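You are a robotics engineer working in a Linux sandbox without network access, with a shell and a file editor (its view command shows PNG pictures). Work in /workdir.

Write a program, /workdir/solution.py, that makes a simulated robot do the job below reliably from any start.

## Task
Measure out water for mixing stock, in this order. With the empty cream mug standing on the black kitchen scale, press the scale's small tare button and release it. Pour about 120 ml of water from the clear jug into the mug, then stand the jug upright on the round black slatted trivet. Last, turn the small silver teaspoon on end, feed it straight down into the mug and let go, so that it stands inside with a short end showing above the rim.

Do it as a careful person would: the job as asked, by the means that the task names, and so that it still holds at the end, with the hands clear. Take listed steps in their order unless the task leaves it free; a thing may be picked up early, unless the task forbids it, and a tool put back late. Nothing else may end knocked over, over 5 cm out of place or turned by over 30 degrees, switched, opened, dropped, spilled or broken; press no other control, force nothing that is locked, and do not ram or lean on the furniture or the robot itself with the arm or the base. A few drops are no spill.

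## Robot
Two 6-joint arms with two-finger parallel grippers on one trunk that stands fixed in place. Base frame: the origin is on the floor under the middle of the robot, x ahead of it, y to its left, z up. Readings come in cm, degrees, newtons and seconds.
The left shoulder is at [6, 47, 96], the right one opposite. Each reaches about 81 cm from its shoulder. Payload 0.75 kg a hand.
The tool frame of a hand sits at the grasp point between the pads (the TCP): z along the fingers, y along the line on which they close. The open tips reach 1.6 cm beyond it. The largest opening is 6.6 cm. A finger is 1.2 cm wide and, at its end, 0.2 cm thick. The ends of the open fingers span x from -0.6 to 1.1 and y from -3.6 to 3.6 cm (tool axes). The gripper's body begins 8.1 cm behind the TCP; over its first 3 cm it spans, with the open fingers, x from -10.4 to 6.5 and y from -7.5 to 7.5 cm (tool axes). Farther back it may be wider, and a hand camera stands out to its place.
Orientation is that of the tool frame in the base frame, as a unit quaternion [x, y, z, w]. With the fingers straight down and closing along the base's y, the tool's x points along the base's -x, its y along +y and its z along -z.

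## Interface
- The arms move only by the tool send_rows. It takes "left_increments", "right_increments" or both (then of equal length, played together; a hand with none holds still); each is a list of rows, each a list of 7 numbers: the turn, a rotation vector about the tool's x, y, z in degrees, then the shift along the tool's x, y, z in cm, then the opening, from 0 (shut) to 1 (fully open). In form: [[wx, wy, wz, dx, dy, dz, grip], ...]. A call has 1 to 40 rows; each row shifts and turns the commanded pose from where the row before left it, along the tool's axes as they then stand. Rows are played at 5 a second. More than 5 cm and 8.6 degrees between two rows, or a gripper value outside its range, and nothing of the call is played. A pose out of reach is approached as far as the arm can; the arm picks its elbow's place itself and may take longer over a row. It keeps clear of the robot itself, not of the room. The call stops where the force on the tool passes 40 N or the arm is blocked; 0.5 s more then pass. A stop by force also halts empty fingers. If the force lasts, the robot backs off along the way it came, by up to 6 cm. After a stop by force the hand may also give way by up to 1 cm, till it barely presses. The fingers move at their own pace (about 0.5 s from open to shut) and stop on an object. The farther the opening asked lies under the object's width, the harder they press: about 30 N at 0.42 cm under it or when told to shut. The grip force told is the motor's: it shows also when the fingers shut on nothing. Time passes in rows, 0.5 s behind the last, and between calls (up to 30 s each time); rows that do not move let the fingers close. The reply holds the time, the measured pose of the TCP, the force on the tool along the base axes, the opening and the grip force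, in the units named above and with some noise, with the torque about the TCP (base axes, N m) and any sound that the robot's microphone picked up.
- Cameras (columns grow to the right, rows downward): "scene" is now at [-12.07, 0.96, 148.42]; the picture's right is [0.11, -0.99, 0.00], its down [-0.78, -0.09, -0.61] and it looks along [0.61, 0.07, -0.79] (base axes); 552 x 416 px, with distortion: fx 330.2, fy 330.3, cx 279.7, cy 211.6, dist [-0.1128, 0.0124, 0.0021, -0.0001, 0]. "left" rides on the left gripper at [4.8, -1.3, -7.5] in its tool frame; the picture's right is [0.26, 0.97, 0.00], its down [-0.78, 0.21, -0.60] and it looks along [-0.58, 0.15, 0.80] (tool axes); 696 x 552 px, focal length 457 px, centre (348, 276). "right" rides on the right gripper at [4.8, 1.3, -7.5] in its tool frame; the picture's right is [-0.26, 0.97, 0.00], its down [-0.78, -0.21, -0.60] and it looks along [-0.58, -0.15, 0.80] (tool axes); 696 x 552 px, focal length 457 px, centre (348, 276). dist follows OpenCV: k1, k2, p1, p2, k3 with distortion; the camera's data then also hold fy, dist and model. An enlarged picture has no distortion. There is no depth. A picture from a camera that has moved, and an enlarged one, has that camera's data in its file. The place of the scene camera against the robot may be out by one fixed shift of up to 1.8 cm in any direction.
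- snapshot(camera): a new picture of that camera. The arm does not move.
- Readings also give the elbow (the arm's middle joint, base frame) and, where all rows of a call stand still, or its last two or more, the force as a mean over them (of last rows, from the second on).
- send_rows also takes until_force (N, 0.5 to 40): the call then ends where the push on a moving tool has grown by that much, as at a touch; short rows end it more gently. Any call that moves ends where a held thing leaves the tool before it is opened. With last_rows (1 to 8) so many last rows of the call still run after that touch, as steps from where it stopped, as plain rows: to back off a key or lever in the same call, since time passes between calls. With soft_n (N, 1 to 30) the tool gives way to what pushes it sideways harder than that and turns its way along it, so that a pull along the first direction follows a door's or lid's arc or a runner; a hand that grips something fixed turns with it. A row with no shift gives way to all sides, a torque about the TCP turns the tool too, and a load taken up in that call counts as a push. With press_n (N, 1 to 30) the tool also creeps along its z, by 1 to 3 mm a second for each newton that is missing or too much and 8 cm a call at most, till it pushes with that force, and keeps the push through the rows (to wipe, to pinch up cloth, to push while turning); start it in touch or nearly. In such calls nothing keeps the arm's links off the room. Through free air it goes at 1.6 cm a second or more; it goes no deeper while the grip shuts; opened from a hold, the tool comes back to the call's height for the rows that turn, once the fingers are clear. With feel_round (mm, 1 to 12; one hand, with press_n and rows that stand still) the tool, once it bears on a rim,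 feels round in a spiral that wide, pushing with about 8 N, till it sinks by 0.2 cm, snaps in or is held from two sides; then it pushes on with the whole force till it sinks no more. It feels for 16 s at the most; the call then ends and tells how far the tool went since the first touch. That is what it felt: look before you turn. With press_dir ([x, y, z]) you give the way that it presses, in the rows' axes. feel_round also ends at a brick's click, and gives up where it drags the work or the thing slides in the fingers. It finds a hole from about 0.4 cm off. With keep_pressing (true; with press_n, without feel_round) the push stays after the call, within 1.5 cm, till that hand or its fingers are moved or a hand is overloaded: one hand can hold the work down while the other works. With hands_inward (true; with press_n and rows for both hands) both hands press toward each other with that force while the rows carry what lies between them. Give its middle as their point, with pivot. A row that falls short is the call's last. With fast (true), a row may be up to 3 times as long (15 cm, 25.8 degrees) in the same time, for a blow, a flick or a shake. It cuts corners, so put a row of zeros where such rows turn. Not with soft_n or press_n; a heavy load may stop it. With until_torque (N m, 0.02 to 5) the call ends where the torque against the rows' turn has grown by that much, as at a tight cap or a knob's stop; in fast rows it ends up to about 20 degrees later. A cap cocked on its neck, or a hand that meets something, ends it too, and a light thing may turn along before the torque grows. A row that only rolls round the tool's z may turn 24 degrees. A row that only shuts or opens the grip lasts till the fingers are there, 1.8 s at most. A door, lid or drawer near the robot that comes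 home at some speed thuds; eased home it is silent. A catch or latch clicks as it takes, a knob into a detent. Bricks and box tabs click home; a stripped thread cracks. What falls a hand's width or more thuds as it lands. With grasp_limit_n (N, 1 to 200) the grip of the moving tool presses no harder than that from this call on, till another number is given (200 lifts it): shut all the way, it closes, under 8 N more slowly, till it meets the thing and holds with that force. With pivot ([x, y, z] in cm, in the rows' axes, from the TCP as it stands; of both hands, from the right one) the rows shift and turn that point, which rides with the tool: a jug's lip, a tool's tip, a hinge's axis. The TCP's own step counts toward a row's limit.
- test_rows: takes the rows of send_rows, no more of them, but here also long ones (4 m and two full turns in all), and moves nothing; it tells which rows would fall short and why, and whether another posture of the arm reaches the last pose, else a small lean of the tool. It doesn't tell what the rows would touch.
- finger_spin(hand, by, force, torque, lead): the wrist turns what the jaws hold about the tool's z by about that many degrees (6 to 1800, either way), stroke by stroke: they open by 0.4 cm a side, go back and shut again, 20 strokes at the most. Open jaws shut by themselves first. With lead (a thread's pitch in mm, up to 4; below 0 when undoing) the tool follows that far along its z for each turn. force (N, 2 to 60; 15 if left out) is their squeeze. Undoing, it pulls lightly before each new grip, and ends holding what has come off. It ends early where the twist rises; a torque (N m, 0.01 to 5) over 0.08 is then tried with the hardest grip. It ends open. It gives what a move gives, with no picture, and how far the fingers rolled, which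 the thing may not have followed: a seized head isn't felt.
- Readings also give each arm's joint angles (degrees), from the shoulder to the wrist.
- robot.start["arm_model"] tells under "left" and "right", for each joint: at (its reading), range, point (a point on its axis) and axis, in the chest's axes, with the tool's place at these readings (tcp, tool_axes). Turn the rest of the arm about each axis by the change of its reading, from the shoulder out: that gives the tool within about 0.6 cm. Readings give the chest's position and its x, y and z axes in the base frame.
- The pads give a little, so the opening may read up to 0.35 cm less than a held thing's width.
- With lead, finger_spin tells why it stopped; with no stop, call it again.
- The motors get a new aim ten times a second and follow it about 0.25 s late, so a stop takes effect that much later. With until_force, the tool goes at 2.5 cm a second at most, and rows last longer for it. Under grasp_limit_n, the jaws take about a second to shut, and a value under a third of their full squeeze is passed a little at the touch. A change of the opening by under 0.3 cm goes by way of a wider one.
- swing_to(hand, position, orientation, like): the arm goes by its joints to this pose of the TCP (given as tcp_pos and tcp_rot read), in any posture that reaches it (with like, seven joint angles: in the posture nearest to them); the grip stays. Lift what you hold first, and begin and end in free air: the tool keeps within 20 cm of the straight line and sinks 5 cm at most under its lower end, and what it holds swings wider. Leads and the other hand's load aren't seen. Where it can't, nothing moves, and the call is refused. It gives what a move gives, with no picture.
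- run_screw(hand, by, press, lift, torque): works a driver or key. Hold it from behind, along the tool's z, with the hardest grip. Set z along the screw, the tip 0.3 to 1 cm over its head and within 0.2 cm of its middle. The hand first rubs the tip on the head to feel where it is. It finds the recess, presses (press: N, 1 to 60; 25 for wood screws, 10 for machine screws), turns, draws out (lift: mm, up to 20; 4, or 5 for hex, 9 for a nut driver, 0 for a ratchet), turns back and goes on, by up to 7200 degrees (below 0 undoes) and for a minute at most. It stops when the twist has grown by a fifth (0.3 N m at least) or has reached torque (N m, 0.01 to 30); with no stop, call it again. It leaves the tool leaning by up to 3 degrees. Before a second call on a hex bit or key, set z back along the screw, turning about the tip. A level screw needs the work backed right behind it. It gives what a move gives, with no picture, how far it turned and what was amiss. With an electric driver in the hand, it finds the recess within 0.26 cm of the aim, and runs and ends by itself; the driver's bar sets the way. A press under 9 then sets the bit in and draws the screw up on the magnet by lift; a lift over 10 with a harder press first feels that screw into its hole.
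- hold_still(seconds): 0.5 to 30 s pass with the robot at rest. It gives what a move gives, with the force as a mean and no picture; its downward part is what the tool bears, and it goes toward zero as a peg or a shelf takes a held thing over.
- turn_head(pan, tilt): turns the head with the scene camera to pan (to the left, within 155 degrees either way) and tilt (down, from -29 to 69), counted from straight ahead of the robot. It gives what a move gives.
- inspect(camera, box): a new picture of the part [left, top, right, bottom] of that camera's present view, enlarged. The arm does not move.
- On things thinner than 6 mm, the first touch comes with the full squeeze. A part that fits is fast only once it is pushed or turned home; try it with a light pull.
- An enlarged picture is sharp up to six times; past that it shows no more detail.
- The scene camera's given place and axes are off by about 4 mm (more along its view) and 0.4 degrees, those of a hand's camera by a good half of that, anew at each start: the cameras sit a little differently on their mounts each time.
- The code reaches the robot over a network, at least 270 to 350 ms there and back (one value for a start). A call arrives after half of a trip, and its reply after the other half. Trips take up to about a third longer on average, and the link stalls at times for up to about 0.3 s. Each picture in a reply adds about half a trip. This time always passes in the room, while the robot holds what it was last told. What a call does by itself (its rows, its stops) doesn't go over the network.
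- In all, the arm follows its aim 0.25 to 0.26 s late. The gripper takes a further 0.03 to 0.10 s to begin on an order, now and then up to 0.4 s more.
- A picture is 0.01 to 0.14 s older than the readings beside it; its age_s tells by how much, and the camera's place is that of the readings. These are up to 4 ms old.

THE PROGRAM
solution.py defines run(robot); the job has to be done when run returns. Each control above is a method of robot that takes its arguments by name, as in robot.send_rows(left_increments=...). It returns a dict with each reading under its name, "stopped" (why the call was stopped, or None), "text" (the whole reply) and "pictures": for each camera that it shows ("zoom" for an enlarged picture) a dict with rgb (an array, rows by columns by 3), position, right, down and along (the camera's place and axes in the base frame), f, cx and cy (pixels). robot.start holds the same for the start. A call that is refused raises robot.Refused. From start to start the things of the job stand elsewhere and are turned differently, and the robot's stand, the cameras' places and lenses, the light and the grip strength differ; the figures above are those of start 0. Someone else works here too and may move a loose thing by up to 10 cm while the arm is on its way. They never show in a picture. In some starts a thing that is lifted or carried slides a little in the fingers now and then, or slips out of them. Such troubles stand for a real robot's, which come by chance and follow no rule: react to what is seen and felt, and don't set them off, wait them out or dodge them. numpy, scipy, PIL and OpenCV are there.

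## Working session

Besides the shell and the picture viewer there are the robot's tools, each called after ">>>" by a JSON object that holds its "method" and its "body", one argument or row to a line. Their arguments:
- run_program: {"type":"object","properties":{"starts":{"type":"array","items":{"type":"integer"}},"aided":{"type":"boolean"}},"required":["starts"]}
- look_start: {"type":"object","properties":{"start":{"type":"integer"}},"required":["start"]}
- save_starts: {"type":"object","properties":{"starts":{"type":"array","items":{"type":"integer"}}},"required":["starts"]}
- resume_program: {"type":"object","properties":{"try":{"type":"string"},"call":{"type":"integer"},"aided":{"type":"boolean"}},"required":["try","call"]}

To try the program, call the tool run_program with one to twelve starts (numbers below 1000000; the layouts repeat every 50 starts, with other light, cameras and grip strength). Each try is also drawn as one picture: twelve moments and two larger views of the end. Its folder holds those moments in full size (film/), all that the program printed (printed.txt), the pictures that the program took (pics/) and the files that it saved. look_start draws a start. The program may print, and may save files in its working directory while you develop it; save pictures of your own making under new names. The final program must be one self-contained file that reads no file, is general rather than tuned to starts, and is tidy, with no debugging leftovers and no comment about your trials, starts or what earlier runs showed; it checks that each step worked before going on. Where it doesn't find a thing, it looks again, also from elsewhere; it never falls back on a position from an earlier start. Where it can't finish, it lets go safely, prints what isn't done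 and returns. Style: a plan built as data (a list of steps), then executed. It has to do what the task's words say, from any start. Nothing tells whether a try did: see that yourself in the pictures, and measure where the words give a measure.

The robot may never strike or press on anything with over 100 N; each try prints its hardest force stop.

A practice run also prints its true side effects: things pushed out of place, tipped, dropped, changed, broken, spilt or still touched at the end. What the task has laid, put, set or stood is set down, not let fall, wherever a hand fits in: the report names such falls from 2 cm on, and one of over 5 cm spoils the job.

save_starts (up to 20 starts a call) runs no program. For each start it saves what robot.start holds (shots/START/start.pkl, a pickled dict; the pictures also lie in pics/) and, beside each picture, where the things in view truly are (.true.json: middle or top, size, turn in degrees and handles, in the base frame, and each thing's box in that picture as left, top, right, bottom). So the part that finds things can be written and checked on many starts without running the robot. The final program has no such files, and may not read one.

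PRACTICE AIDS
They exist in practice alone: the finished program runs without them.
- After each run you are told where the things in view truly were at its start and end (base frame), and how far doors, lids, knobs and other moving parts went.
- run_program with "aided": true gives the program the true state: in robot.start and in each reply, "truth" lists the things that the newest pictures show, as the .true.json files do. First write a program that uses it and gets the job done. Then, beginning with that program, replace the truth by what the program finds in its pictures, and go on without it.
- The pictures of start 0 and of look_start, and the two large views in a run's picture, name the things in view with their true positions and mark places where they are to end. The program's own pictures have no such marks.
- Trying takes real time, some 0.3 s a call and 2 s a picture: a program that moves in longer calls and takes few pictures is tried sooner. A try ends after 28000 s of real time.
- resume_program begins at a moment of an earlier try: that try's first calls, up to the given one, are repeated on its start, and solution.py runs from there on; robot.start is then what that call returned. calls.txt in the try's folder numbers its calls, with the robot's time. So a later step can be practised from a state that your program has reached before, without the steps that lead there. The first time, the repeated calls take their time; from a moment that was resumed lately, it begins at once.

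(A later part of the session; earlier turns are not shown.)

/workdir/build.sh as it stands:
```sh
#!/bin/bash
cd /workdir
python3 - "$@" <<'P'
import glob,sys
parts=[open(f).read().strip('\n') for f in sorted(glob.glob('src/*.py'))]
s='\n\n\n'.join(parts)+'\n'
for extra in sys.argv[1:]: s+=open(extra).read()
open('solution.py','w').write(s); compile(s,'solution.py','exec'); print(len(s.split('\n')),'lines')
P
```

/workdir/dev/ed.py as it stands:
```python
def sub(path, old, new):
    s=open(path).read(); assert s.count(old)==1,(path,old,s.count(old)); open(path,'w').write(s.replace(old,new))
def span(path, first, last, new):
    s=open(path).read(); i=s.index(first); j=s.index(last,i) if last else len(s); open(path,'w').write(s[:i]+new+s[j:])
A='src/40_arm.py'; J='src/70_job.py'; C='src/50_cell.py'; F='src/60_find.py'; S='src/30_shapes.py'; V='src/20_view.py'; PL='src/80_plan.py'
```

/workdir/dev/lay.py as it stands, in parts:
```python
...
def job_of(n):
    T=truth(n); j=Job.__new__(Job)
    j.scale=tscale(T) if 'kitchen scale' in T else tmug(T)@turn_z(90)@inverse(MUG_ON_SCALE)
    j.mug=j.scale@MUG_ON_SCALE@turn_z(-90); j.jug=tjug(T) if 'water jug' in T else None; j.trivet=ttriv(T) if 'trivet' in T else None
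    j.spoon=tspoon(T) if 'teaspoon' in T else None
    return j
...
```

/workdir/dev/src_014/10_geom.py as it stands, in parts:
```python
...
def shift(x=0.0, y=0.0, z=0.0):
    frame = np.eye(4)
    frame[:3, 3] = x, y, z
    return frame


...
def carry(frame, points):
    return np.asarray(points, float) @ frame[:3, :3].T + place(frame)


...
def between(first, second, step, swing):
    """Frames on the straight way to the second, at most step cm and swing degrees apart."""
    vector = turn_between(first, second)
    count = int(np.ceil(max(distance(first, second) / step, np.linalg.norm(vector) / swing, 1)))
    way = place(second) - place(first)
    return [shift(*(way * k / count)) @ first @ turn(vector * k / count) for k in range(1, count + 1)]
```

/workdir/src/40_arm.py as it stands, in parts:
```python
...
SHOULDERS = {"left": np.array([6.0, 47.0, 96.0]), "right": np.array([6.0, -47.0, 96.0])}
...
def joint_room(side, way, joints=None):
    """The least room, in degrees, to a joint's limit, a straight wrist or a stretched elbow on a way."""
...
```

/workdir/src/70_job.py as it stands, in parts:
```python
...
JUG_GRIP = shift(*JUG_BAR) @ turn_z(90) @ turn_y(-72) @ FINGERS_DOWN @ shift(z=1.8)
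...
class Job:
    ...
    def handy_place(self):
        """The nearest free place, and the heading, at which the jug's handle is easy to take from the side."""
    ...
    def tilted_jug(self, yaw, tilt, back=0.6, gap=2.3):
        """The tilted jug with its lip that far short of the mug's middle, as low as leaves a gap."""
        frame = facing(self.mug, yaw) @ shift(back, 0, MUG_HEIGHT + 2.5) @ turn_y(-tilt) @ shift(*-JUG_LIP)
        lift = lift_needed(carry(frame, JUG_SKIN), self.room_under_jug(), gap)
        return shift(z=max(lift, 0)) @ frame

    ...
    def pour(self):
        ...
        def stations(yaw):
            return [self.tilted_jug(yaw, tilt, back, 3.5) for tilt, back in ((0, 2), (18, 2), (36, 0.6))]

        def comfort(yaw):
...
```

>>> {"method": "resume_program", "body": {
  "try": "014_start31",
  "call": 43,
  "aided": true
}}

```text
start 31: the program ran to its end; ended at 149 s after 43 calls; force stops 0; side effects: water jug is still touched; picture: runs/023_start31/film.png
truly, at the start (base frame, cm): kitchen scale tare button middle [30.4, -8.3, 86.9], slid to -0.0 (shut 0.0, open 0.2); water jug middle [33.8, -35.8, 92.2], turned -23.0 degrees; mug middle [40.8, -4.6, 91.5], turned -90.0 degrees; trivet middle [61.9, -25.3, 85.9], turned 157.0 degrees; teaspoon middle [38.8, 31.8, 85.7], turned -134.0 degrees; kitchen scale middle [39.0, -2.8, 85.9], turned -90.0 degrees; heat knob middle [53.0, 30.8, 88.2], turned to -0.0 degrees (shut 0.0, open -250.0)
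truly, at the end (base frame, cm): kitchen scale tare button middle [30.4, -8.3, 86.9], slid to -0.0 (shut 0.0, open 0.2); water jug middle [34.3, -31.6, 94.1], turned -105.0 degrees; mug middle [40.8, -4.6, 91.5], turned -90.0 degrees; trivet middle [61.9, -25.3, 85.9], turned 157.0 degrees; teaspoon middle [38.8, 31.8, 85.7], turned -134.0 degrees; kitchen scale middle [39.0, -2.8, 85.9], turned -90.0 degrees; heat knob middle [53.0, 30.8, 88.2], turned to -0.0 degrees (shut 0.0, open -250.0); sponge middle [64.0, -70.0, 92.6]
truly, parts that move: kitchen scale tare button slides from 0 (shut) to 2 (open) mm: -0 at the start, -0 to -0 on the way, -0 at the end; heat knob turns from 0 (shut) to -250 (open) degrees: -0 at the start, -0 to -0 on the way, -0 at the end
```

```bash
cd /workdir && cat runs/023_start31/log.txt | cut -c1-230; cat runs/023_start31/calls.txt | sed -n 43,50p
```

```text
[  1  82.1]   right rows 7 pos [16.75, -40.0, 107.19] F [8.7, -6.8, -5.8] w 6.6 q [126.7, -41.1, 0.0, 149.2, -51.7, 125.3, 130.1]  
[  5  86.7] fit#0 panel m=0.71 at [39.3 -2.8 87.1] yaw 0 lean 0 moved [-1.7  0.2  2.1] [0.  0.  0.1]  | 
[  6  86.7] fit#1 mug m=0.42 at [41.2 -2.8 86.8] yaw 0 lean 0 moved [ 0.1 -0.   0. ] [0. 0. 0.]  | mug:[40.8, -4.6, 91.5] yaw -90.0 tilt 0 z [86.8, 96.3]
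[  9  91.4] fit#2 jug m=0.53 at [ 32.3 -34.9  85. ] yaw -101 lean 0 moved [ 0. -0.  0.] [0.  0.  0.3] ctr [ 32.  -36.6  92.2] | water jug:[31.7, -36.4, 92.2] yaw -102.0 tilt 0 z [85.0, 99.5]
[ 12  94.5] fit#3 trivet m=0.55 at [ 62.9 -25.6  85. ] yaw -19 lean 0 moved [ 0.9 -0.6  0. ] [0. 0. 0.]  | trivet:[61.9, -25.3, 85.9] yaw 157.0 tilt 0 z [85.0, 86.8]
[ 13  94.5] fit#4 jug m=0.53 at [ 32.3 -35.   85. ] yaw -101 lean 0 moved [ 0. -0.  0.] [ 0.   0.  -0.1] ctr [ 32.  -36.6  92.2] | water jug:[31.7, -36.4, 92.2] yaw -102.0 tilt 0 z [85.0, 99.5]
[ 14 100.6]   right rows 13 pos [30.8, -43.51, 105.21] F [2.4, 0.1, 6.2] w 6.6 q [8.0, -20.8, 0.0, 112.6, -0.1, 87.8, -70.6]  
[ 15 101.5]   right rows 1 pos [30.66, -43.47, 104.6] F [3.9, -0.8, 8.4] w 6.6 q [8.1, -20.8, 0.0, 113.8, -0.1, 86.9, -70.6]  
[ 16 102.5]   right rows 1 pos [30.5, -43.46, 104.56] F [-2.8, -2.5, -2.4] w 6.6 q [8.3, -20.8, 0.0, 113.9, -0.1, 87.2, -70.5]  
[ 17 103.5]   right rows 1 pos [30.38, -43.46, 104.58] F [-7.6, -0.4, -7.9] w 6.6 q [8.3, -20.8, 0.0, 113.9, 0.0, 87.6, -70.6]  
[ 18 103.5] fit#5 jug m=0.74 at [ 32.4 -34.1  85.5] yaw -104 lean 1 moved [-0.3  0.7  0.4] [-0.1  1.  -2.5] ctr [ 31.9 -35.8  92.8] | water jug:[31.7, -36.4, 92.2] yaw -102.0 tilt 0 z [85.0, 99.5]
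[ 19 105.8]   right rows 3 pos [30.57, -42.94, 102.14] F [7.3, -0.3, 6.1] w 6.6 q [8.6, -20.8, 0.0, 118.6, 0.9, 81.5, -68.1]  
[ 20 106.7]   right rows 1 pos [30.32, -42.72, 101.65] F [7.0, -0.7, 5.9] w 6.6 q [9.2, -20.8, 0.0, 119.5, 0.9, 80.9, -66.9]  
[ 21 106.7] fit#6 jug m=0.74 at [ 32.3 -34.2  85.5] yaw -104 lean 1 moved [-0.1 -0.1 -0.1] [-0.2  0.  -0.3] ctr [ 31.9 -35.9  92.7] | water jug:[31.7, -36.4, 92.2] yaw -102.0 tilt 0 z [85.0, 99.5]
[ 22 109.4]   right rows 4 pos [30.05, -42.76, 98.42] F [1.2, 0.2, 7.3] w 4.49 q [9.0, -20.3, 0.0, 125.4, 1.2, 74.1, -67.3]  
[ 23 110.4]   right rows 1 pos [30.12, -42.8, 98.07] F [2.8, 1.7, 7.6] w 4.49 q [8.8, -19.6, 0.0, 125.5, 1.2, 73.9, -67.5]  
[ 24 112.0]   right rows 3 pos [30.13, -42.85, 97.99] F [-1.1, -0.6, 7.0] w 2.18 q [8.8, -19.5, 0.0, 125.5, 1.2, 73.8, -67.5]  
[ 25 116.4]   right rows 18 pos [32.19, -37.06, 98.01] F [-12.2, -6.6, -3.7] w 2.18 q [20.1, -12.1, 0.0, 118.8, 1.0, 74.0, -52.6]  
[ 26 118.0]   right rows 3 pos [32.25, -36.93, 97.98] F [-8.9, -4.7, -4.0] w 4.46 q [20.3, -12.0, 0.0, 118.7, 1.0, 73.9, -52.5]  
[ 27 120.6]   right rows 8 pos [32.69, -36.78, 108.87] F [-2.2, 0.3, -9.5] w 4.46 q [20.2, -12.8, 0.0, 98.5, 1.0, 95.7, -52.3]  
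[ 28 125.4]   right rows 20 pos [27.93, -45.08, 117.11] F [1.4, -0.3, -7.1] w 4.46 q [4.7, -22.2, 0.0, 90.6, 0.4, 111.7, 4.9]  
[ 29 125.4] fit#7 jug m=0.61 at [ 35.  -29.4  85. ] yaw -105 lean 0 moved [ 0. -0.  0.] [ 0.   0.  -0.3] ctr [ 34.5 -31.   92.2] | water jug:[34.2, -30.7, 92.2] yaw -106.0 tilt 0 z [85.0, 99.5]
[ 30 132.6]   right rows 25 pos [22.42, -34.21, 99.37] F [-2.6, 2.6, 6.2] w 6.57 q [96.5, -17.2, 0.0, 152.5, -63.0, 92.5, 139.9]  
[ 31 133.6]   right rows 1 pos [22.15, -34.42, 98.58] F [0.6, 2.5, 6.6] w 6.57 q [97.0, -16.2, 0.0, 152.9, -61.5, 91.9, 140.4]  
[ 32 133.6] fit#8 jug m=0.54 at [ 33.8 -29.6  84.3] yaw -104 lean 2 moved [-0.7 -0.6 -0.9] [-1.3  1.1  1.5] ctr [ 33.6 -31.4  91.5] | water jug:[34.2, -30.7, 92.2] yaw -106.0 tilt 0 z [85.0, 99.5]
[ 33 136.6]   right rows 6 pos [25.46, -37.73, 95.99] F [-2.4, 12.2, -3.2] w 6.57 q [85.1, -20.4, 0.0, 162.1, -71.1, 80.0, 141.9]  
[ 34 137.6]   right rows 1 pos [25.84, -37.8, 96.24] F [-3.2, 11.1, -2.7] w 6.57 q [83.7, -21.5, 0.0, 162.2, -72.4, 79.2, 141.3]  
[ 35 137.6] fit#9 jug m=0.54 at [ 34.4 -29.7  84.6] yaw -104 lean 2 moved [ 0.4 -0.   0.3] [-0.1  0.2 -0.5] ctr [ 34.1 -31.5  91.9] | water jug:[34.2, -30.7, 92.2] yaw -106.0 tilt 0 z [85.0, 99.5]
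[ 36 140.2]   right rows 4 pos [28.92, -38.75, 95.71] F [-3.3, -1.0, 4.7] w 2.97 q [70.1, -20.0, 0.0, 162.7, -82.8, 70.9, 142.4]  
[ 37 141.2]   right rows 1 pos [28.94, -38.74, 95.35] F [-1.1, -11.8, 1.7] w 2.97 q [70.0, -18.5, 0.0, 162.7, -83.0, 70.9, 142.8]  
[ 38 142.2]   right rows 1 pos [29.0, -38.46, 95.51] F [-1.0, -10.1, -1.3] w 2.97 q [70.1, -18.4, 0.0, 162.1, -82.7, 70.9, 142.3]  
[ 39 144.1]   right rows 6 pos [33.59, -39.7, 93.97] F [-12.0, -7.7, 3.4] w 2.97 q [51.9, -10.9, 0.0, 161.2, -101.4, 61.4, 150.7]  
[ 40 145.1]   right rows 1 pos [33.84, -39.65, 93.75] F [-10.2, -8.3, 3.3] w 2.97 q [50.8, -10.7, 0.0, 161.1, -102.6, 60.2, 150.8]  
[ 41 146.7]   right rows 3 pos [33.94, -39.53, 93.84] F [-6.6, -7.7, 0.7] w 0.46 q [50.9, -10.5, 0.0, 160.7, -102.4, 60.4, 150.8]  
[ 42 148.9]   right rows 7 pos [33.56, -40.25, 96.04] F [-2.2, 1.6, -19.1] w 0.4 q [49.6, -19.9, 0.0, 160.6, -97.6, 57.0, 140.2]  
[ 43 148.9] fit#10 jug m=0.68 at [ 34.2 -30.3  87.1] yaw -105 lean 4 moved [0.3 0.1 0.3] [-2.1 -3.2 -0.3] ctr [ 34.2 -31.7  94.5] | water jug:[34.2, -31.6, 94.1] yaw -105.0 tilt 4 z [86.1, 102.1]
[ 43 148.9] fit#11 jug m=0.68 at [ 34.2 -30.4  87.1] yaw -105 lean 4 moved [0.3 0.1 0.3] [-2.3 -3.4 -0.5] ctr [ 34.3 -31.7  94.4] | water jug:[34.2, -31.6, 94.1] yaw -105.0 tilt 4 z [86.1, 102.1]
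43 80.7 s send_rows
44 82.1 s send_rows
45 85.4 s swing_to
46 86.7 s turn_head
47 87.0 s snapshot
48 88.8 s inspect
49 89.7 s inspect
50 91.4 s turn_head
```

```bash
cd /workdir && cat > /tmp/e.py <<'E'
exec(open('dev/ed.py').read())
sub(J,'''            return [self.tilted_jug(yaw, tilt, back, 3.5) for tilt, back in ((0, 2), (18, 2), (36, 0.6))]
''','''            """The jug comes upright over the mug and tilts only there."""
            over = [self.tilted_jug(yaw, tilt, back, 3.5) for tilt, back in ((0, 2), (18, 2), (36, 0.6))]
            return [over[0] @ shift(8), *over]
''')
E
python3 /tmp/e.py; cat > dev/t4.py <<'E'
__name__='x'
exec(open('dev/lay.py').read())
for n in range(40):
    j=job_of(n)
    def st(yaw):
        o=[j.tilted_jug(yaw,t,b,3.5) for t,b in ((0,2),(18,2),(36,0.6))]; return [o[0]@shift(8),*o]
    room=lambda yaw:joint_room("right",[x@JUG_GRIP for x in st(yaw)+[j.tilted_jug(yaw,t) for t in(55,68)]])
    yaw=max(range(-100,-59,5),key=lambda yaw:min(room(yaw),15)-abs(yaw+78)/8)
    g=shift(z=3)@j.handy_place()
    W=between(g,st(yaw)[0],1.2,2.5)
    print(n,yaw,round(room(yaw)),round(joint_room('right',[w@JUG_GRIP for w in W])),min(round(np.hypot(*(carry(w@JUG_GRIP,[0,0,-20])-SHOULDERS['right'])[:2])) for w in W),end=' | ')
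E
python3 dev/t4.py; ./build.sh dev/tail.py
```

```text
0 -80 23 30 21 | 1 -80 30 33 25 | 2 -80 27 27 25 | 3 -80 20 20 19 | 4 -80 17 17 26 | 5 -80 16 25 34 | 6 -75 15 19 26 | 7 -80 27 29 22 | 8 -80 27 29 26 | 9 -80 24 29 24 | 10 -80 31 31 24 | 11 -80 20 20 23 | 12 -80 18 18 19 | 13 -80 20 20 19 | 14 -80 26 28 23 | 15 -75 17 25 29 | 16 -80 20 20 18 | 17 -80 24 29 31 | 18 -80 26 26 25 | 19 -80 30 34 23 | 20 -70 12 19 32 | 21 -80 18 18 27 | 22 -80 27 27 26 | 23 -80 29 35 27 | 24 -80 24 29 27 | 25 -80 25 25 24 | 26 -80 21 23 24 | 27 -80 19 31 33 | 28 -80 18 18 21 | 29 -80 28 28 24 | 30 -80 15 26 33 | 31 -85 24 23 17 | 32 -80 27 35 27 | 33 -80 34 34 24 | 34 -80 31 33 28 | 35 -80 27 27 20 | 36 -80 24 24 24 | 37 -80 19 19 28 | 38 -80 17 25 31 | 39 -80 16 40 30 | 1315 lines
```

>>> {"method": "run_program", "body": {
  "starts": [25,31,16,12,32,33,34,35,36,37,39,20],
  "aided": true
}}

```text
start 25: the program ran to its end; ended at 301 s after 204 calls; force stops 0; side effects: spilled 12 ml or g; something was spilt; picture: runs/024_start25/film.png
truly, at the start (base frame, cm): kitchen scale tare button middle [27.7, -3.5, 86.9], slid to -0.0 (shut 0.0, open 0.2); water jug middle [36.4, -19.1, 92.2], turned 93.0 degrees; mug middle [38.1, 0.2, 91.5], turned -90.0 degrees; trivet middle [59.5, -14.6, 85.9], turned 82.0 degrees; teaspoon middle [37.7, 21.9, 85.7], turned -22.0 degrees; kitchen scale middle [36.3, 2.0, 85.9], turned -90.0 degrees
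truly, at the end (base frame, cm): kitchen scale tare button middle [27.7, -3.5, 86.9], slid to -0.0 (shut 0.0, open 0.2); water jug middle [60.3, -16.0, 94.0], turned -93.0 degrees; mug middle [38.1, 0.2, 91.5], turned -90.0 degrees; trivet middle [59.5, -14.6, 85.9], turned 82.0 degrees; teaspoon middle [38.0, -0.3, 93.9], turned 107.0 degrees; heat knob middle [53.0, 40.8, 88.2], turned to -0.0 degrees (shut 0.0, open -250.0)
truly, parts that move: kitchen scale tare button slides from 0 (shut) to 2 (open) mm: -0 at the start, -0 to 2 on the way, -0 at the end; heat knob turns from 0 (shut) to -250 (open) degrees: -0 at the start, -0 to -0 on the way, -0 at the end; packet drawer slides from 0 (shut) to 330 (open) mm: 0 at the start, 0 to 0 on the way, 0 at the end
Done, with 118 g of water in the mug.

start 31: the program ran to its end; ended at 263 s after 183 calls; force stops 0; side effects: none; picture: runs/024_start31/film.png
truly, at the start (base frame, cm): kitchen scale tare button middle [30.4, -8.3, 86.9], slid to -0.0 (shut 0.0, open 0.2); water jug middle [33.8, -35.8, 92.2], turned -23.0 degrees; mug middle [40.8, -4.6, 91.5], turned -90.0 degrees; trivet middle [61.9, -25.3, 85.9], turned 157.0 degrees; teaspoon middle [38.8, 31.8, 85.7], turned -134.0 degrees; kitchen scale middle [39.0, -2.8, 85.9], turned -90.0 degrees; heat knob middle [53.0, 30.8, 88.2], turned to -0.0 degrees (shut 0.0, open -250.0)
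truly, at the end (base frame, cm): kitchen scale tare button middle [30.4, -8.3, 86.9], slid to -0.0 (shut 0.0, open 0.2); water jug middle [62.5, -26.9, 94.0], turned -99.0 degrees; mug middle [40.8, -4.6, 91.5], turned -90.0 degrees; trivet middle [61.9, -25.3, 85.9], turned 157.0 degrees; teaspoon middle [41.2, -4.9, 93.9], turned 87.0 degrees; heat knob middle [53.0, 30.8, 88.2], turned to -0.0 degrees (shut 0.0, open -250.0)
truly, parts that move: kitchen scale tare button slides from 0 (shut) to 2 (open) mm: -0 at the start, -0 to 2 on the way, -0 at the end; heat knob turns from 0 (shut) to -250 (open) degrees: -0 at the start, -0 to -0 on the way, -0 at the end; packet drawer slides from 0 (shut) to 330 (open) mm: 0 at the start, 0 to 0 on the way, 0 at the end; utensil drawer slides from 0 (shut) to 330 (open) mm: 0 at the start, 0 to 0 on the way, 0 at the end
Done, with 121 g of water in the mug.

start 16: the program ran to its end; ended at 274 s after 191 calls; force stops 0; side effects: none; picture: runs/024_start16/film.png
truly, at the start (base frame, cm): kitchen scale tare button middle [30.4, -4.7, 86.9], slid to -0.0 (shut 0.0, open 0.2); water jug middle [34.0, -28.8, 92.2], turned 113.0 degrees; mug middle [40.8, -1.0, 91.5], turned -90.0 degrees; trivet middle [56.5, -20.5, 85.9], turned 108.0 degrees; teaspoon middle [34.6, 28.8, 85.7], turned -43.0 degrees; kitchen scale middle [39.0, 0.8, 85.9], turned -90.0 degrees; heat knob middle [53.0, 30.8, 88.2], turned to -0.0 degrees (shut 0.0, open -250.0)
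truly, at the end (base frame, cm): kitchen scale tare button middle [30.4, -4.7, 86.9], slid to -0.0 (shut 0.0, open 0.2); water jug middle [57.4, -22.2, 94.0], turned -96.0 degrees; mug middle [40.8, -1.0, 91.5], turned -90.0 degrees; trivet middle [56.5, -20.5, 85.9], turned 107.0 degrees; teaspoon middle [39.9, 2.9, 94.1], turned -62.0 degrees; heat knob middle [53.0, 30.8, 88.2], turned to -0.0 degrees (shut 0.0, open -250.0)
truly, parts that move: kitchen scale tare button slides from 0 (shut) to 2 (open) mm: -0 at the start, -0 to 2 on the way, -0 at the end; heat knob turns from 0 (shut) to -250 (open) degrees: -0 at the start, -0 to -0 on the way, -0 at the end; packet drawer slides from 0 (shut) to 330 (open) mm: 0 at the start, 0 to 0 on the way, 0 at the end; utensil drawer slides from 0 (shut) to 330 (open) mm: 0 at the start, 0 to 0 on the way, 0 at the end
Done, with 117 g of water in the mug.

start 12: the program ran to its end; ended at 302 s after 199 calls; force stops 0; side effects: none; picture: runs/024_start12/film.png
truly, at the start (base frame, cm): kitchen scale tare button middle [30.4, -6.3, 86.9], slid to -0.0 (shut 0.0, open 0.2); water jug middle [32.4, -26.4, 92.2], turned 103.0 degrees; mug middle [40.8, -2.6, 91.5], turned -90.0 degrees; trivet middle [54.3, -20.6, 85.9], turned -4.0 degrees; teaspoon middle [41.1, 25.8, 85.7], turned 136.0 degrees; kitchen scale middle [39.0, -0.8, 85.9], turned -90.0 degrees; heat knob middle [53.0, 40.8, 88.2], turned to -0.0 degrees (shut 0.0, open -250.0)
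truly, at the end (base frame, cm): kitchen scale tare button middle [30.4, -6.3, 86.9], slid to -0.0 (shut 0.0, open 0.2); water jug middle [55.2, -22.0, 94.0], turned -95.0 degrees; mug middle [40.8, -2.6, 91.5], turned -90.0 degrees; trivet middle [54.3, -20.6, 85.9], turned -4.0 degrees; teaspoon middle [41.9, -2.7, 93.9], turned 112.0 degrees; heat knob middle [53.0, 40.8, 88.2], turned to -0.0 degrees (shut 0.0, open -250.0)
truly, parts that move: kitchen scale tare button slides from 0 (shut) to 2 (open) mm: -0 at the start, -0 to 2 on the way, -0 at the end; heat knob turns from 0 (shut) to -250 (open) degrees: -0 at the start, -0 to -0 on the way, -0 at the end; packet drawer slides from 0 (shut) to 330 (open) mm: 0 at the start, 0 to 0 on the way, 0 at the end; utensil drawer slides from 0 (shut) to 330 (open) mm: 0 at the start, 0 to 0 on the way, 0 at the end
Could not pick up the teaspoon: the hand's camera does not show the thing where it was.
Done, with 120 g of water in the mug.

start 32: the program ran to its end; ended at 368 s after 323 calls; force stops 0; side effects: teaspoon was dropped, not set down; picture: runs/024_start32/film.png
truly, at the start (base frame, cm): kitchen scale tare button middle [25.4, 2.6, 86.9], slid to -0.0 (shut 0.0, open 0.2); water jug middle [26.3, -16.8, 92.2], turned -59.0 degrees; mug middle [35.8, 6.3, 91.5], turned -90.0 degrees; trivet middle [51.2, -25.5, 85.9], turned -161.0 degrees; teaspoon middle [32.1, 34.5, 85.7], turned 99.0 degrees; mug top [35.8, 8.1, 87.5], turned -90.0 degrees; kitchen scale middle [34.0, 8.1, 85.9], turned -90.0 degrees
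truly, at the end (base frame, cm): kitchen scale tare button middle [25.4, 2.6, 86.9], slid to -0.0 (shut 0.0, open 0.2); water jug middle [51.6, -27.0, 94.0], turned -95.0 degrees; mug middle [35.8, 6.3, 91.5], turned -90.0 degrees; trivet middle [51.2, -25.5, 85.9], turned -161.0 degrees; teaspoon middle [26.8, 11.3, 87.4], turned 11.0 degrees; heat knob middle [48.0, 40.8, 88.2], turned to -0.0 degrees (shut 0.0, open -250.0); sponge middle [59.0, -60.0, 92.6]; cooking pot middle [65.0, 40.0, 97.3], turned -105.0 degrees
truly, parts that move: kitchen scale tare button slides from 0 (shut) to 2 (open) mm: -0 at the start, -0 to 2 on the way, -0 at the end; heat knob turns from 0 (shut) to -250 (open) degrees: -0 at the start, -0 to -0 on the way, -0 at the end; packet drawer slides from 0 (shut) to 330 (open) mm: 0 at the start, 0 to 0 on the way, 0 at the end; kettle switch turns from 0 (shut) to 14 (open) degrees: 0 at the start, 0 to 0 on the way, 0 at the end; utensil drawer slides from 0 (shut) to 330 (open) mm: 0 at the start, 0 to 0 on the way, 0 at the end
Could not stand the teaspoon in the mug: the left arm did not get there: stopped in row 18 (left hand): the held thing left the tool; the commanded pose is now the measured one.
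Could not pick up the teaspoon: the teaspoon was not found.
Could not pick up the teaspoon: the teaspoon was not found.
Could not pick up the teaspoon: the teaspoon was not found.
Could not pick up the teaspoon: the teaspoon was not found.
Could not pick up the teaspoon: the teaspoon was not found.
Not done: pick up the teaspoon; stand the teaspoon in the mug; confirm that the teaspoon is in the mug.

start 33: the program ran to its end; ended at 294 s after 191 calls; force stops 0; side effects: none; picture: runs/024_start33/film.png
truly, at the start (base frame, cm): kitchen scale tare button middle [21.8, -3.5, 86.9], slid to -0.0 (shut 0.0, open 0.2); water jug middle [29.5, -15.6, 92.2], turned 1.0 degrees; mug middle [32.2, 0.2, 91.5], turned -90.0 degrees; trivet middle [52.3, -18.5, 85.9], turned 99.0 degrees; teaspoon middle [35.3, 29.9, 85.7], turned 61.0 degrees; mug top [32.2, 2.0, 87.5], turned -90.0 degrees; kitchen scale middle [30.4, 2.0, 85.9], turned -90.0 degrees
truly, at the end (base frame, cm): kitchen scale tare button middle [21.8, -3.5, 86.9], slid to -0.0 (shut 0.0, open 0.2); water jug middle [53.2, -19.6, 94.0], turned -95.0 degrees; mug middle [32.2, 0.2, 91.5], turned -90.0 degrees; trivet middle [52.3, -18.5, 85.9], turned 99.0 degrees; teaspoon middle [30.9, 0.2, 94.0], turned 65.0 degrees; heat knob middle [48.0, 40.8, 88.2], turned to -0.0 degrees (shut 0.0, open -250.0); sponge middle [59.0, -60.0, 92.6]; cooking pot middle [65.0, 40.0, 97.3], turned -105.0 degrees
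truly, parts that move: kitchen scale tare button slides from 0 (shut) to 2 (open) mm: -0 at the start, -0 to 2 on the way, -0 at the end; heat knob turns from 0 (shut) to -250 (open) degrees: -0 at the start, -0 to -0 on the way, -0 at the end; packet drawer slides from 0 (shut) to 330 (open) mm: 0 at the start, 0 to 0 on the way, 0 at the end
Done, with 123 g of water in the mug.

start 34: the program ran to its end; ended at 310 s after 196 calls; force stops 0; side effects: none; picture: runs/024_start34/film.png
truly, at the start (base frame, cm): kitchen scale tare button middle [25.4, 0.2, 86.9], slid to -0.0 (shut 0.0, open 0.2); water jug middle [37.1, -15.1, 92.2], turned 101.0 degrees; mug middle [35.8, 3.9, 91.5], turned -90.0 degrees; trivet middle [58.4, -27.8, 85.9], turned -166.0 degrees; teaspoon middle [28.1, 23.0, 85.7], turned -170.0 degrees; mug top [35.8, 5.7, 87.5], turned -90.0 degrees; kitchen scale middle [34.0, 5.7, 85.9], turned -90.0 degrees; heat knob middle [48.0, 35.8, 88.2], turned to -0.0 degrees (shut 0.0, open -250.0)
truly, at the end (base frame, cm): kitchen scale tare button middle [25.4, 0.2, 86.9], slid to -0.0 (shut 0.0, open 0.2); water jug middle [58.6, -29.1, 94.0], turned -98.0 degrees; mug middle [35.8, 3.9, 91.5], turned -90.0 degrees; trivet middle [58.4, -27.8, 85.9], turned -166.0 degrees; teaspoon middle [35.0, 3.7, 93.9], turned 73.0 degrees; heat knob middle [48.0, 35.8, 88.2], turned to -0.0 degrees (shut 0.0, open -250.0); cooking pot middle [65.0, 35.0, 97.3], turned -105.0 degrees; sponge middle [59.0, -65.0, 92.6]
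truly, parts that move: kitchen scale tare button slides from 0 (shut) to 2 (open) mm: -0 at the start, -0 to 2 on the way, -0 at the end; heat knob turns from 0 (shut) to -250 (open) degrees: -0 at the start, -0 to -0 on the way, -0 at the end; packet drawer slides from 0 (shut) to 330 (open) mm: 0 at the start, 0 to 0 on the way, 0 at the end; kettle switch turns from 0 (shut) to 14 (open) degrees: 0 at the start, 0 to 0 on the way, 0 at the end; utensil drawer slides from 0 (shut) to 330 (open) mm: 0 at the start, 0 to 0 on the way, 0 at the end
Done, with 118 g of water in the mug.

start 35: the program ran to its end; ended at 299 s after 208 calls; force stops 0; side effects: none; picture: runs/024_start35/film.png
truly, at the start (base frame, cm): kitchen scale tare button middle [30.4, 1.2, 86.9], slid to -0.0 (shut 0.0, open 0.2); water jug middle [30.8, -24.3, 92.2], turned -63.0 degrees; mug middle [40.8, 4.9, 91.5], turned -90.0 degrees; trivet middle [58.9, -16.2, 85.9], turned 25.0 degrees; teaspoon middle [37.3, 25.0, 85.7], turned 88.0 degrees; kitchen scale middle [39.0, 6.7, 85.9], turned -90.0 degrees; heat knob middle [53.0, 35.8, 88.2], turned to -0.0 degrees (shut 0.0, open -250.0)
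truly, at the end (base frame, cm): kitchen scale tare button middle [30.4, 1.2, 86.9], slid to -0.0 (shut 0.0, open 0.2); water jug middle [59.5, -17.8, 94.0], turned -98.0 degrees; mug middle [40.8, 4.9, 91.5], turned -90.0 degrees; trivet middle [58.9, -16.2, 85.9], turned 25.0 degrees; teaspoon middle [39.0, 5.9, 93.8], turned 19.0 degrees; heat knob middle [53.0, 35.8, 88.2], turned to -0.0 degrees (shut 0.0, open -250.0)
truly, parts that move: kitchen scale tare button slides from 0 (shut) to 2 (open) mm: -0 at the start, -0 to 2 on the way, -0 at the end; heat knob turns from 0 (shut) to -250 (open) degrees: -0 at the start, -0 to -0 on the way, -0 at the end; packet drawer slides from 0 (shut) to 330 (open) mm: 0 at the start, 0 to 0 on the way, 0 at the end; utensil drawer slides from 0 (shut) to 330 (open) mm: 0 at the start, 0 to 0 on the way, 0 at the end
Could not pick up the teaspoon: the hand's camera does not show the thing where it was.
Done, with 121 g of water in the mug.

start 36: the program ran to its end; ended at 434 s after 316 calls; force stops 0; side effects: none; picture: runs/024_start36/film.png
truly, at the start (base frame, cm): kitchen scale tare button middle [30.4, -1.6, 86.9], slid to -0.0 (shut 0.0, open 0.2); water jug middle [33.1, -19.7, 92.2], turned -12.0 degrees; mug middle [40.8, 2.1, 91.5], turned -90.0 degrees; trivet middle [59.5, -25.4, 85.9], turned 66.0 degrees; teaspoon middle [30.9, 21.1, 85.7], turned 115.0 degrees; kitchen scale middle [39.0, 3.9, 85.9], turned -90.0 degrees; heat knob middle [53.0, 35.8, 88.2], turned to -0.0 degrees (shut 0.0, open -250.0)
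truly, at the end (base frame, cm): kitchen scale tare button middle [30.4, -1.6, 86.9], slid to -0.0 (shut 0.0, open 0.2); water jug middle [59.5, -26.3, 94.0], turned -98.0 degrees; mug middle [40.8, 2.1, 91.5], turned -90.0 degrees; trivet middle [59.5, -25.4, 85.9], turned 66.0 degrees; teaspoon middle [43.1, 3.5, 93.9], turned 155.0 degrees; heat knob middle [53.0, 35.8, 88.2], turned to -0.0 degrees (shut 0.0, open -250.0)
truly, parts that move: kitchen scale tare button slides from 0 (shut) to 2 (open) mm: -0 at the start, -0 to 2 on the way, -0 at the end; heat knob turns from 0 (shut) to -250 (open) degrees: -0 at the start, -0 to -0 on the way, -0 at the end; packet drawer slides from 0 (shut) to 330 (open) mm: 0 at the start, 0 to 0 on the way, 0 at the end
Could not pick up the teaspoon: the fingers missed the teaspoon.
Could not stand the teaspoon in the mug: the teaspoon does not reach the bottom of the mug.
Could not stand the teaspoon in the mug: the teaspoon does not reach the bottom of the mug.
Could not stand the teaspoon in the mug: the teaspoon does not reach the bottom of the mug.
Done, with 117 g of water in the mug.

start 37: the program ran to its end; ended at 303 s after 200 calls; force stops 0; side effects: none; picture: runs/024_start37/film.png
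truly, at the start (base frame, cm): kitchen scale tare button middle [32.5, -3.5, 86.9], slid to -0.0 (shut 0.0, open 0.2); water jug middle [40.6, -17.7, 92.2], turned 104.0 degrees; mug middle [42.9, 0.2, 91.5], turned -90.0 degrees; trivet middle [65.0, -25.3, 85.9], turned -2.0 degrees; teaspoon middle [38.1, 29.6, 85.7], turned -41.0 degrees; kitchen scale middle [41.1, 2.0, 85.9], turned -90.0 degrees; heat knob middle [58.0, 40.8, 88.2], turned to -0.0 degrees (shut 0.0, open -250.0)
truly, at the end (base frame, cm): kitchen scale tare button middle [32.5, -3.5, 86.9], slid to -0.0 (shut 0.0, open 0.2); water jug middle [66.2, -27.0, 94.0], turned -106.0 degrees; mug middle [42.9, 0.2, 91.5], turned -90.0 degrees; trivet middle [65.0, -25.3, 85.9], turned -2.0 degrees; teaspoon middle [43.3, -0.1, 93.9], turned 109.0 degrees; heat knob middle [58.0, 40.8, 88.2], turned to -0.0 degrees (shut 0.0, open -250.0)
truly, parts that move: kitchen scale tare button slides from 0 (shut) to 2 (open) mm: -0 at the start, -0 to 2 on the way, -0 at the end; heat knob turns from 0 (shut) to -250 (open) degrees: -0 at the start, -0 to -0 on the way, -0 at the end; packet drawer slides from 0 (shut) to 330 (open) mm: 0 at the start, 0 to 0 on the way, 0 at the end; kettle switch turns from 0 (shut) to 14 (open) degrees: 0 at the start, 0 to 0 on the way, 0 at the end; utensil drawer slides from 0 (shut) to 330 (open) mm: 0 at the start, 0 to 0 on the way, 0 at the end
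Done, with 118 g of water in the mug.

start 39: the program ran to its end; ended at 356 s after 232 calls; force stops 0; side effects: none; picture: runs/024_start39/film.png
truly, at the start (base frame, cm): kitchen scale tare button middle [25.4, 8.2, 86.9], slid to -0.0 (shut 0.0, open 0.2); water jug middle [39.4, -18.2, 92.2], turned -98.0 degrees; mug middle [35.8, 11.9, 91.5], turned -90.0 degrees; trivet middle [57.8, -12.3, 85.9], turned 178.0 degrees; teaspoon middle [33.2, 38.1, 85.7], turned -121.0 degrees; mug top [35.8, 13.7, 87.5], turned -90.0 degrees; kitchen scale middle [34.0, 13.7, 85.9], turned -90.0 degrees; sponge middle [59.0, -55.0, 92.6]; heat knob middle [48.0, 45.8, 88.2], turned to -0.0 degrees (shut 0.0, open -250.0)
truly, at the end (base frame, cm): kitchen scale tare button middle [25.4, 8.2, 86.9], slid to -0.0 (shut 0.0, open 0.2); water jug middle [58.8, -13.2, 94.0], turned -95.0 degrees; mug middle [35.8, 11.9, 91.5], turned -90.0 degrees; trivet middle [57.8, -12.3, 85.9], turned 178.0 degrees; teaspoon middle [36.2, 16.4, 94.2], turned -101.0 degrees; heat knob middle [48.0, 45.8, 88.2], turned to -0.0 degrees (shut 0.0, open -250.0); sponge middle [59.0, -55.0, 92.6]; cooking pot middle [65.0, 45.0, 97.3], turned -105.0 degrees; kitchen scale middle [34.0, 13.7, 85.9], turned -90.0 degrees
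truly, parts that move: kitchen scale tare button slides from 0 (shut) to 2 (open) mm: -0 at the start, -0 to 2 on the way, -0 at the end; heat knob turns from 0 (shut) to -250 (open) degrees: -0 at the start, -0 to -0 on the way, -0 at the end; packet drawer slides from 0 (shut) to 330 (open) mm: 0 at the start, 0 to 0 on the way, 0 at the end; utensil drawer slides from 0 (shut) to 330 (open) mm: 0 at the start, 0 to 0 on the way, 0 at the end
Could not pick up the teaspoon: the hand's camera does not show the thing where it was.
Could not pick up the teaspoon: the fingers missed the teaspoon.
Could not stand the teaspoon in the mug: the left arm did not get there: stopped in row 7 (left hand): the held thing left the tool; the commanded pose is now the measured one.
Done, with 116 g of water in the mug.

start 20: the program ran to its end; ended at 230 s after 175 calls; force stops 0; side effects: none; picture: runs/024_start20/film.png
truly, at the start (base frame, cm): water jug middle [38.1, -14.1, 92.2], turned -74.0 degrees; mug middle [40.8, 13.7, 91.5], turned -90.0 degrees; trivet middle [59.3, -13.0, 85.9], turned 178.0 degrees; teaspoon middle [28.5, 43.6, 85.7], turned 45.0 degrees; kitchen scale middle [39.0, 15.5, 85.9], turned -90.0 degrees; sponge middle [64.0, -55.0, 92.6]
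truly, at the end (base frame, cm): kitchen scale tare button middle [30.4, 10.0, 86.9], slid to -0.0 (shut 0.0, open 0.2); water jug middle [60.4, -14.5, 94.0], turned -95.0 degrees; mug middle [40.8, 13.7, 91.5], turned -90.0 degrees; trivet middle [59.3, -13.0, 85.9], turned 178.0 degrees; teaspoon middle [40.2, 13.3, 93.9], turned 86.0 degrees; heat knob middle [53.0, 45.8, 88.2], turned to -0.0 degrees (shut 0.0, open -250.0); kitchen scale middle [39.0, 15.5, 85.9], turned -90.0 degrees
truly, parts that move: heat knob turns from 0 (shut) to -250 (open) degrees: -0 at the start, -0 to -0 on the way, -0 at the end; kitchen scale tare button slides from 0 (shut) to 2 (open) mm: -0 at the start, -0 to 2 on the way, -0 at the end; packet drawer slides from 0 (shut) to 330 (open) mm: 0 at the start, 0 to 0 on the way, 0 at the end; utensil drawer slides from 0 (shut) to 330 (open) mm: 0 at the start, 0 to 0 on the way, 0 at the end
Done, with 118 g of water in the mug.
```

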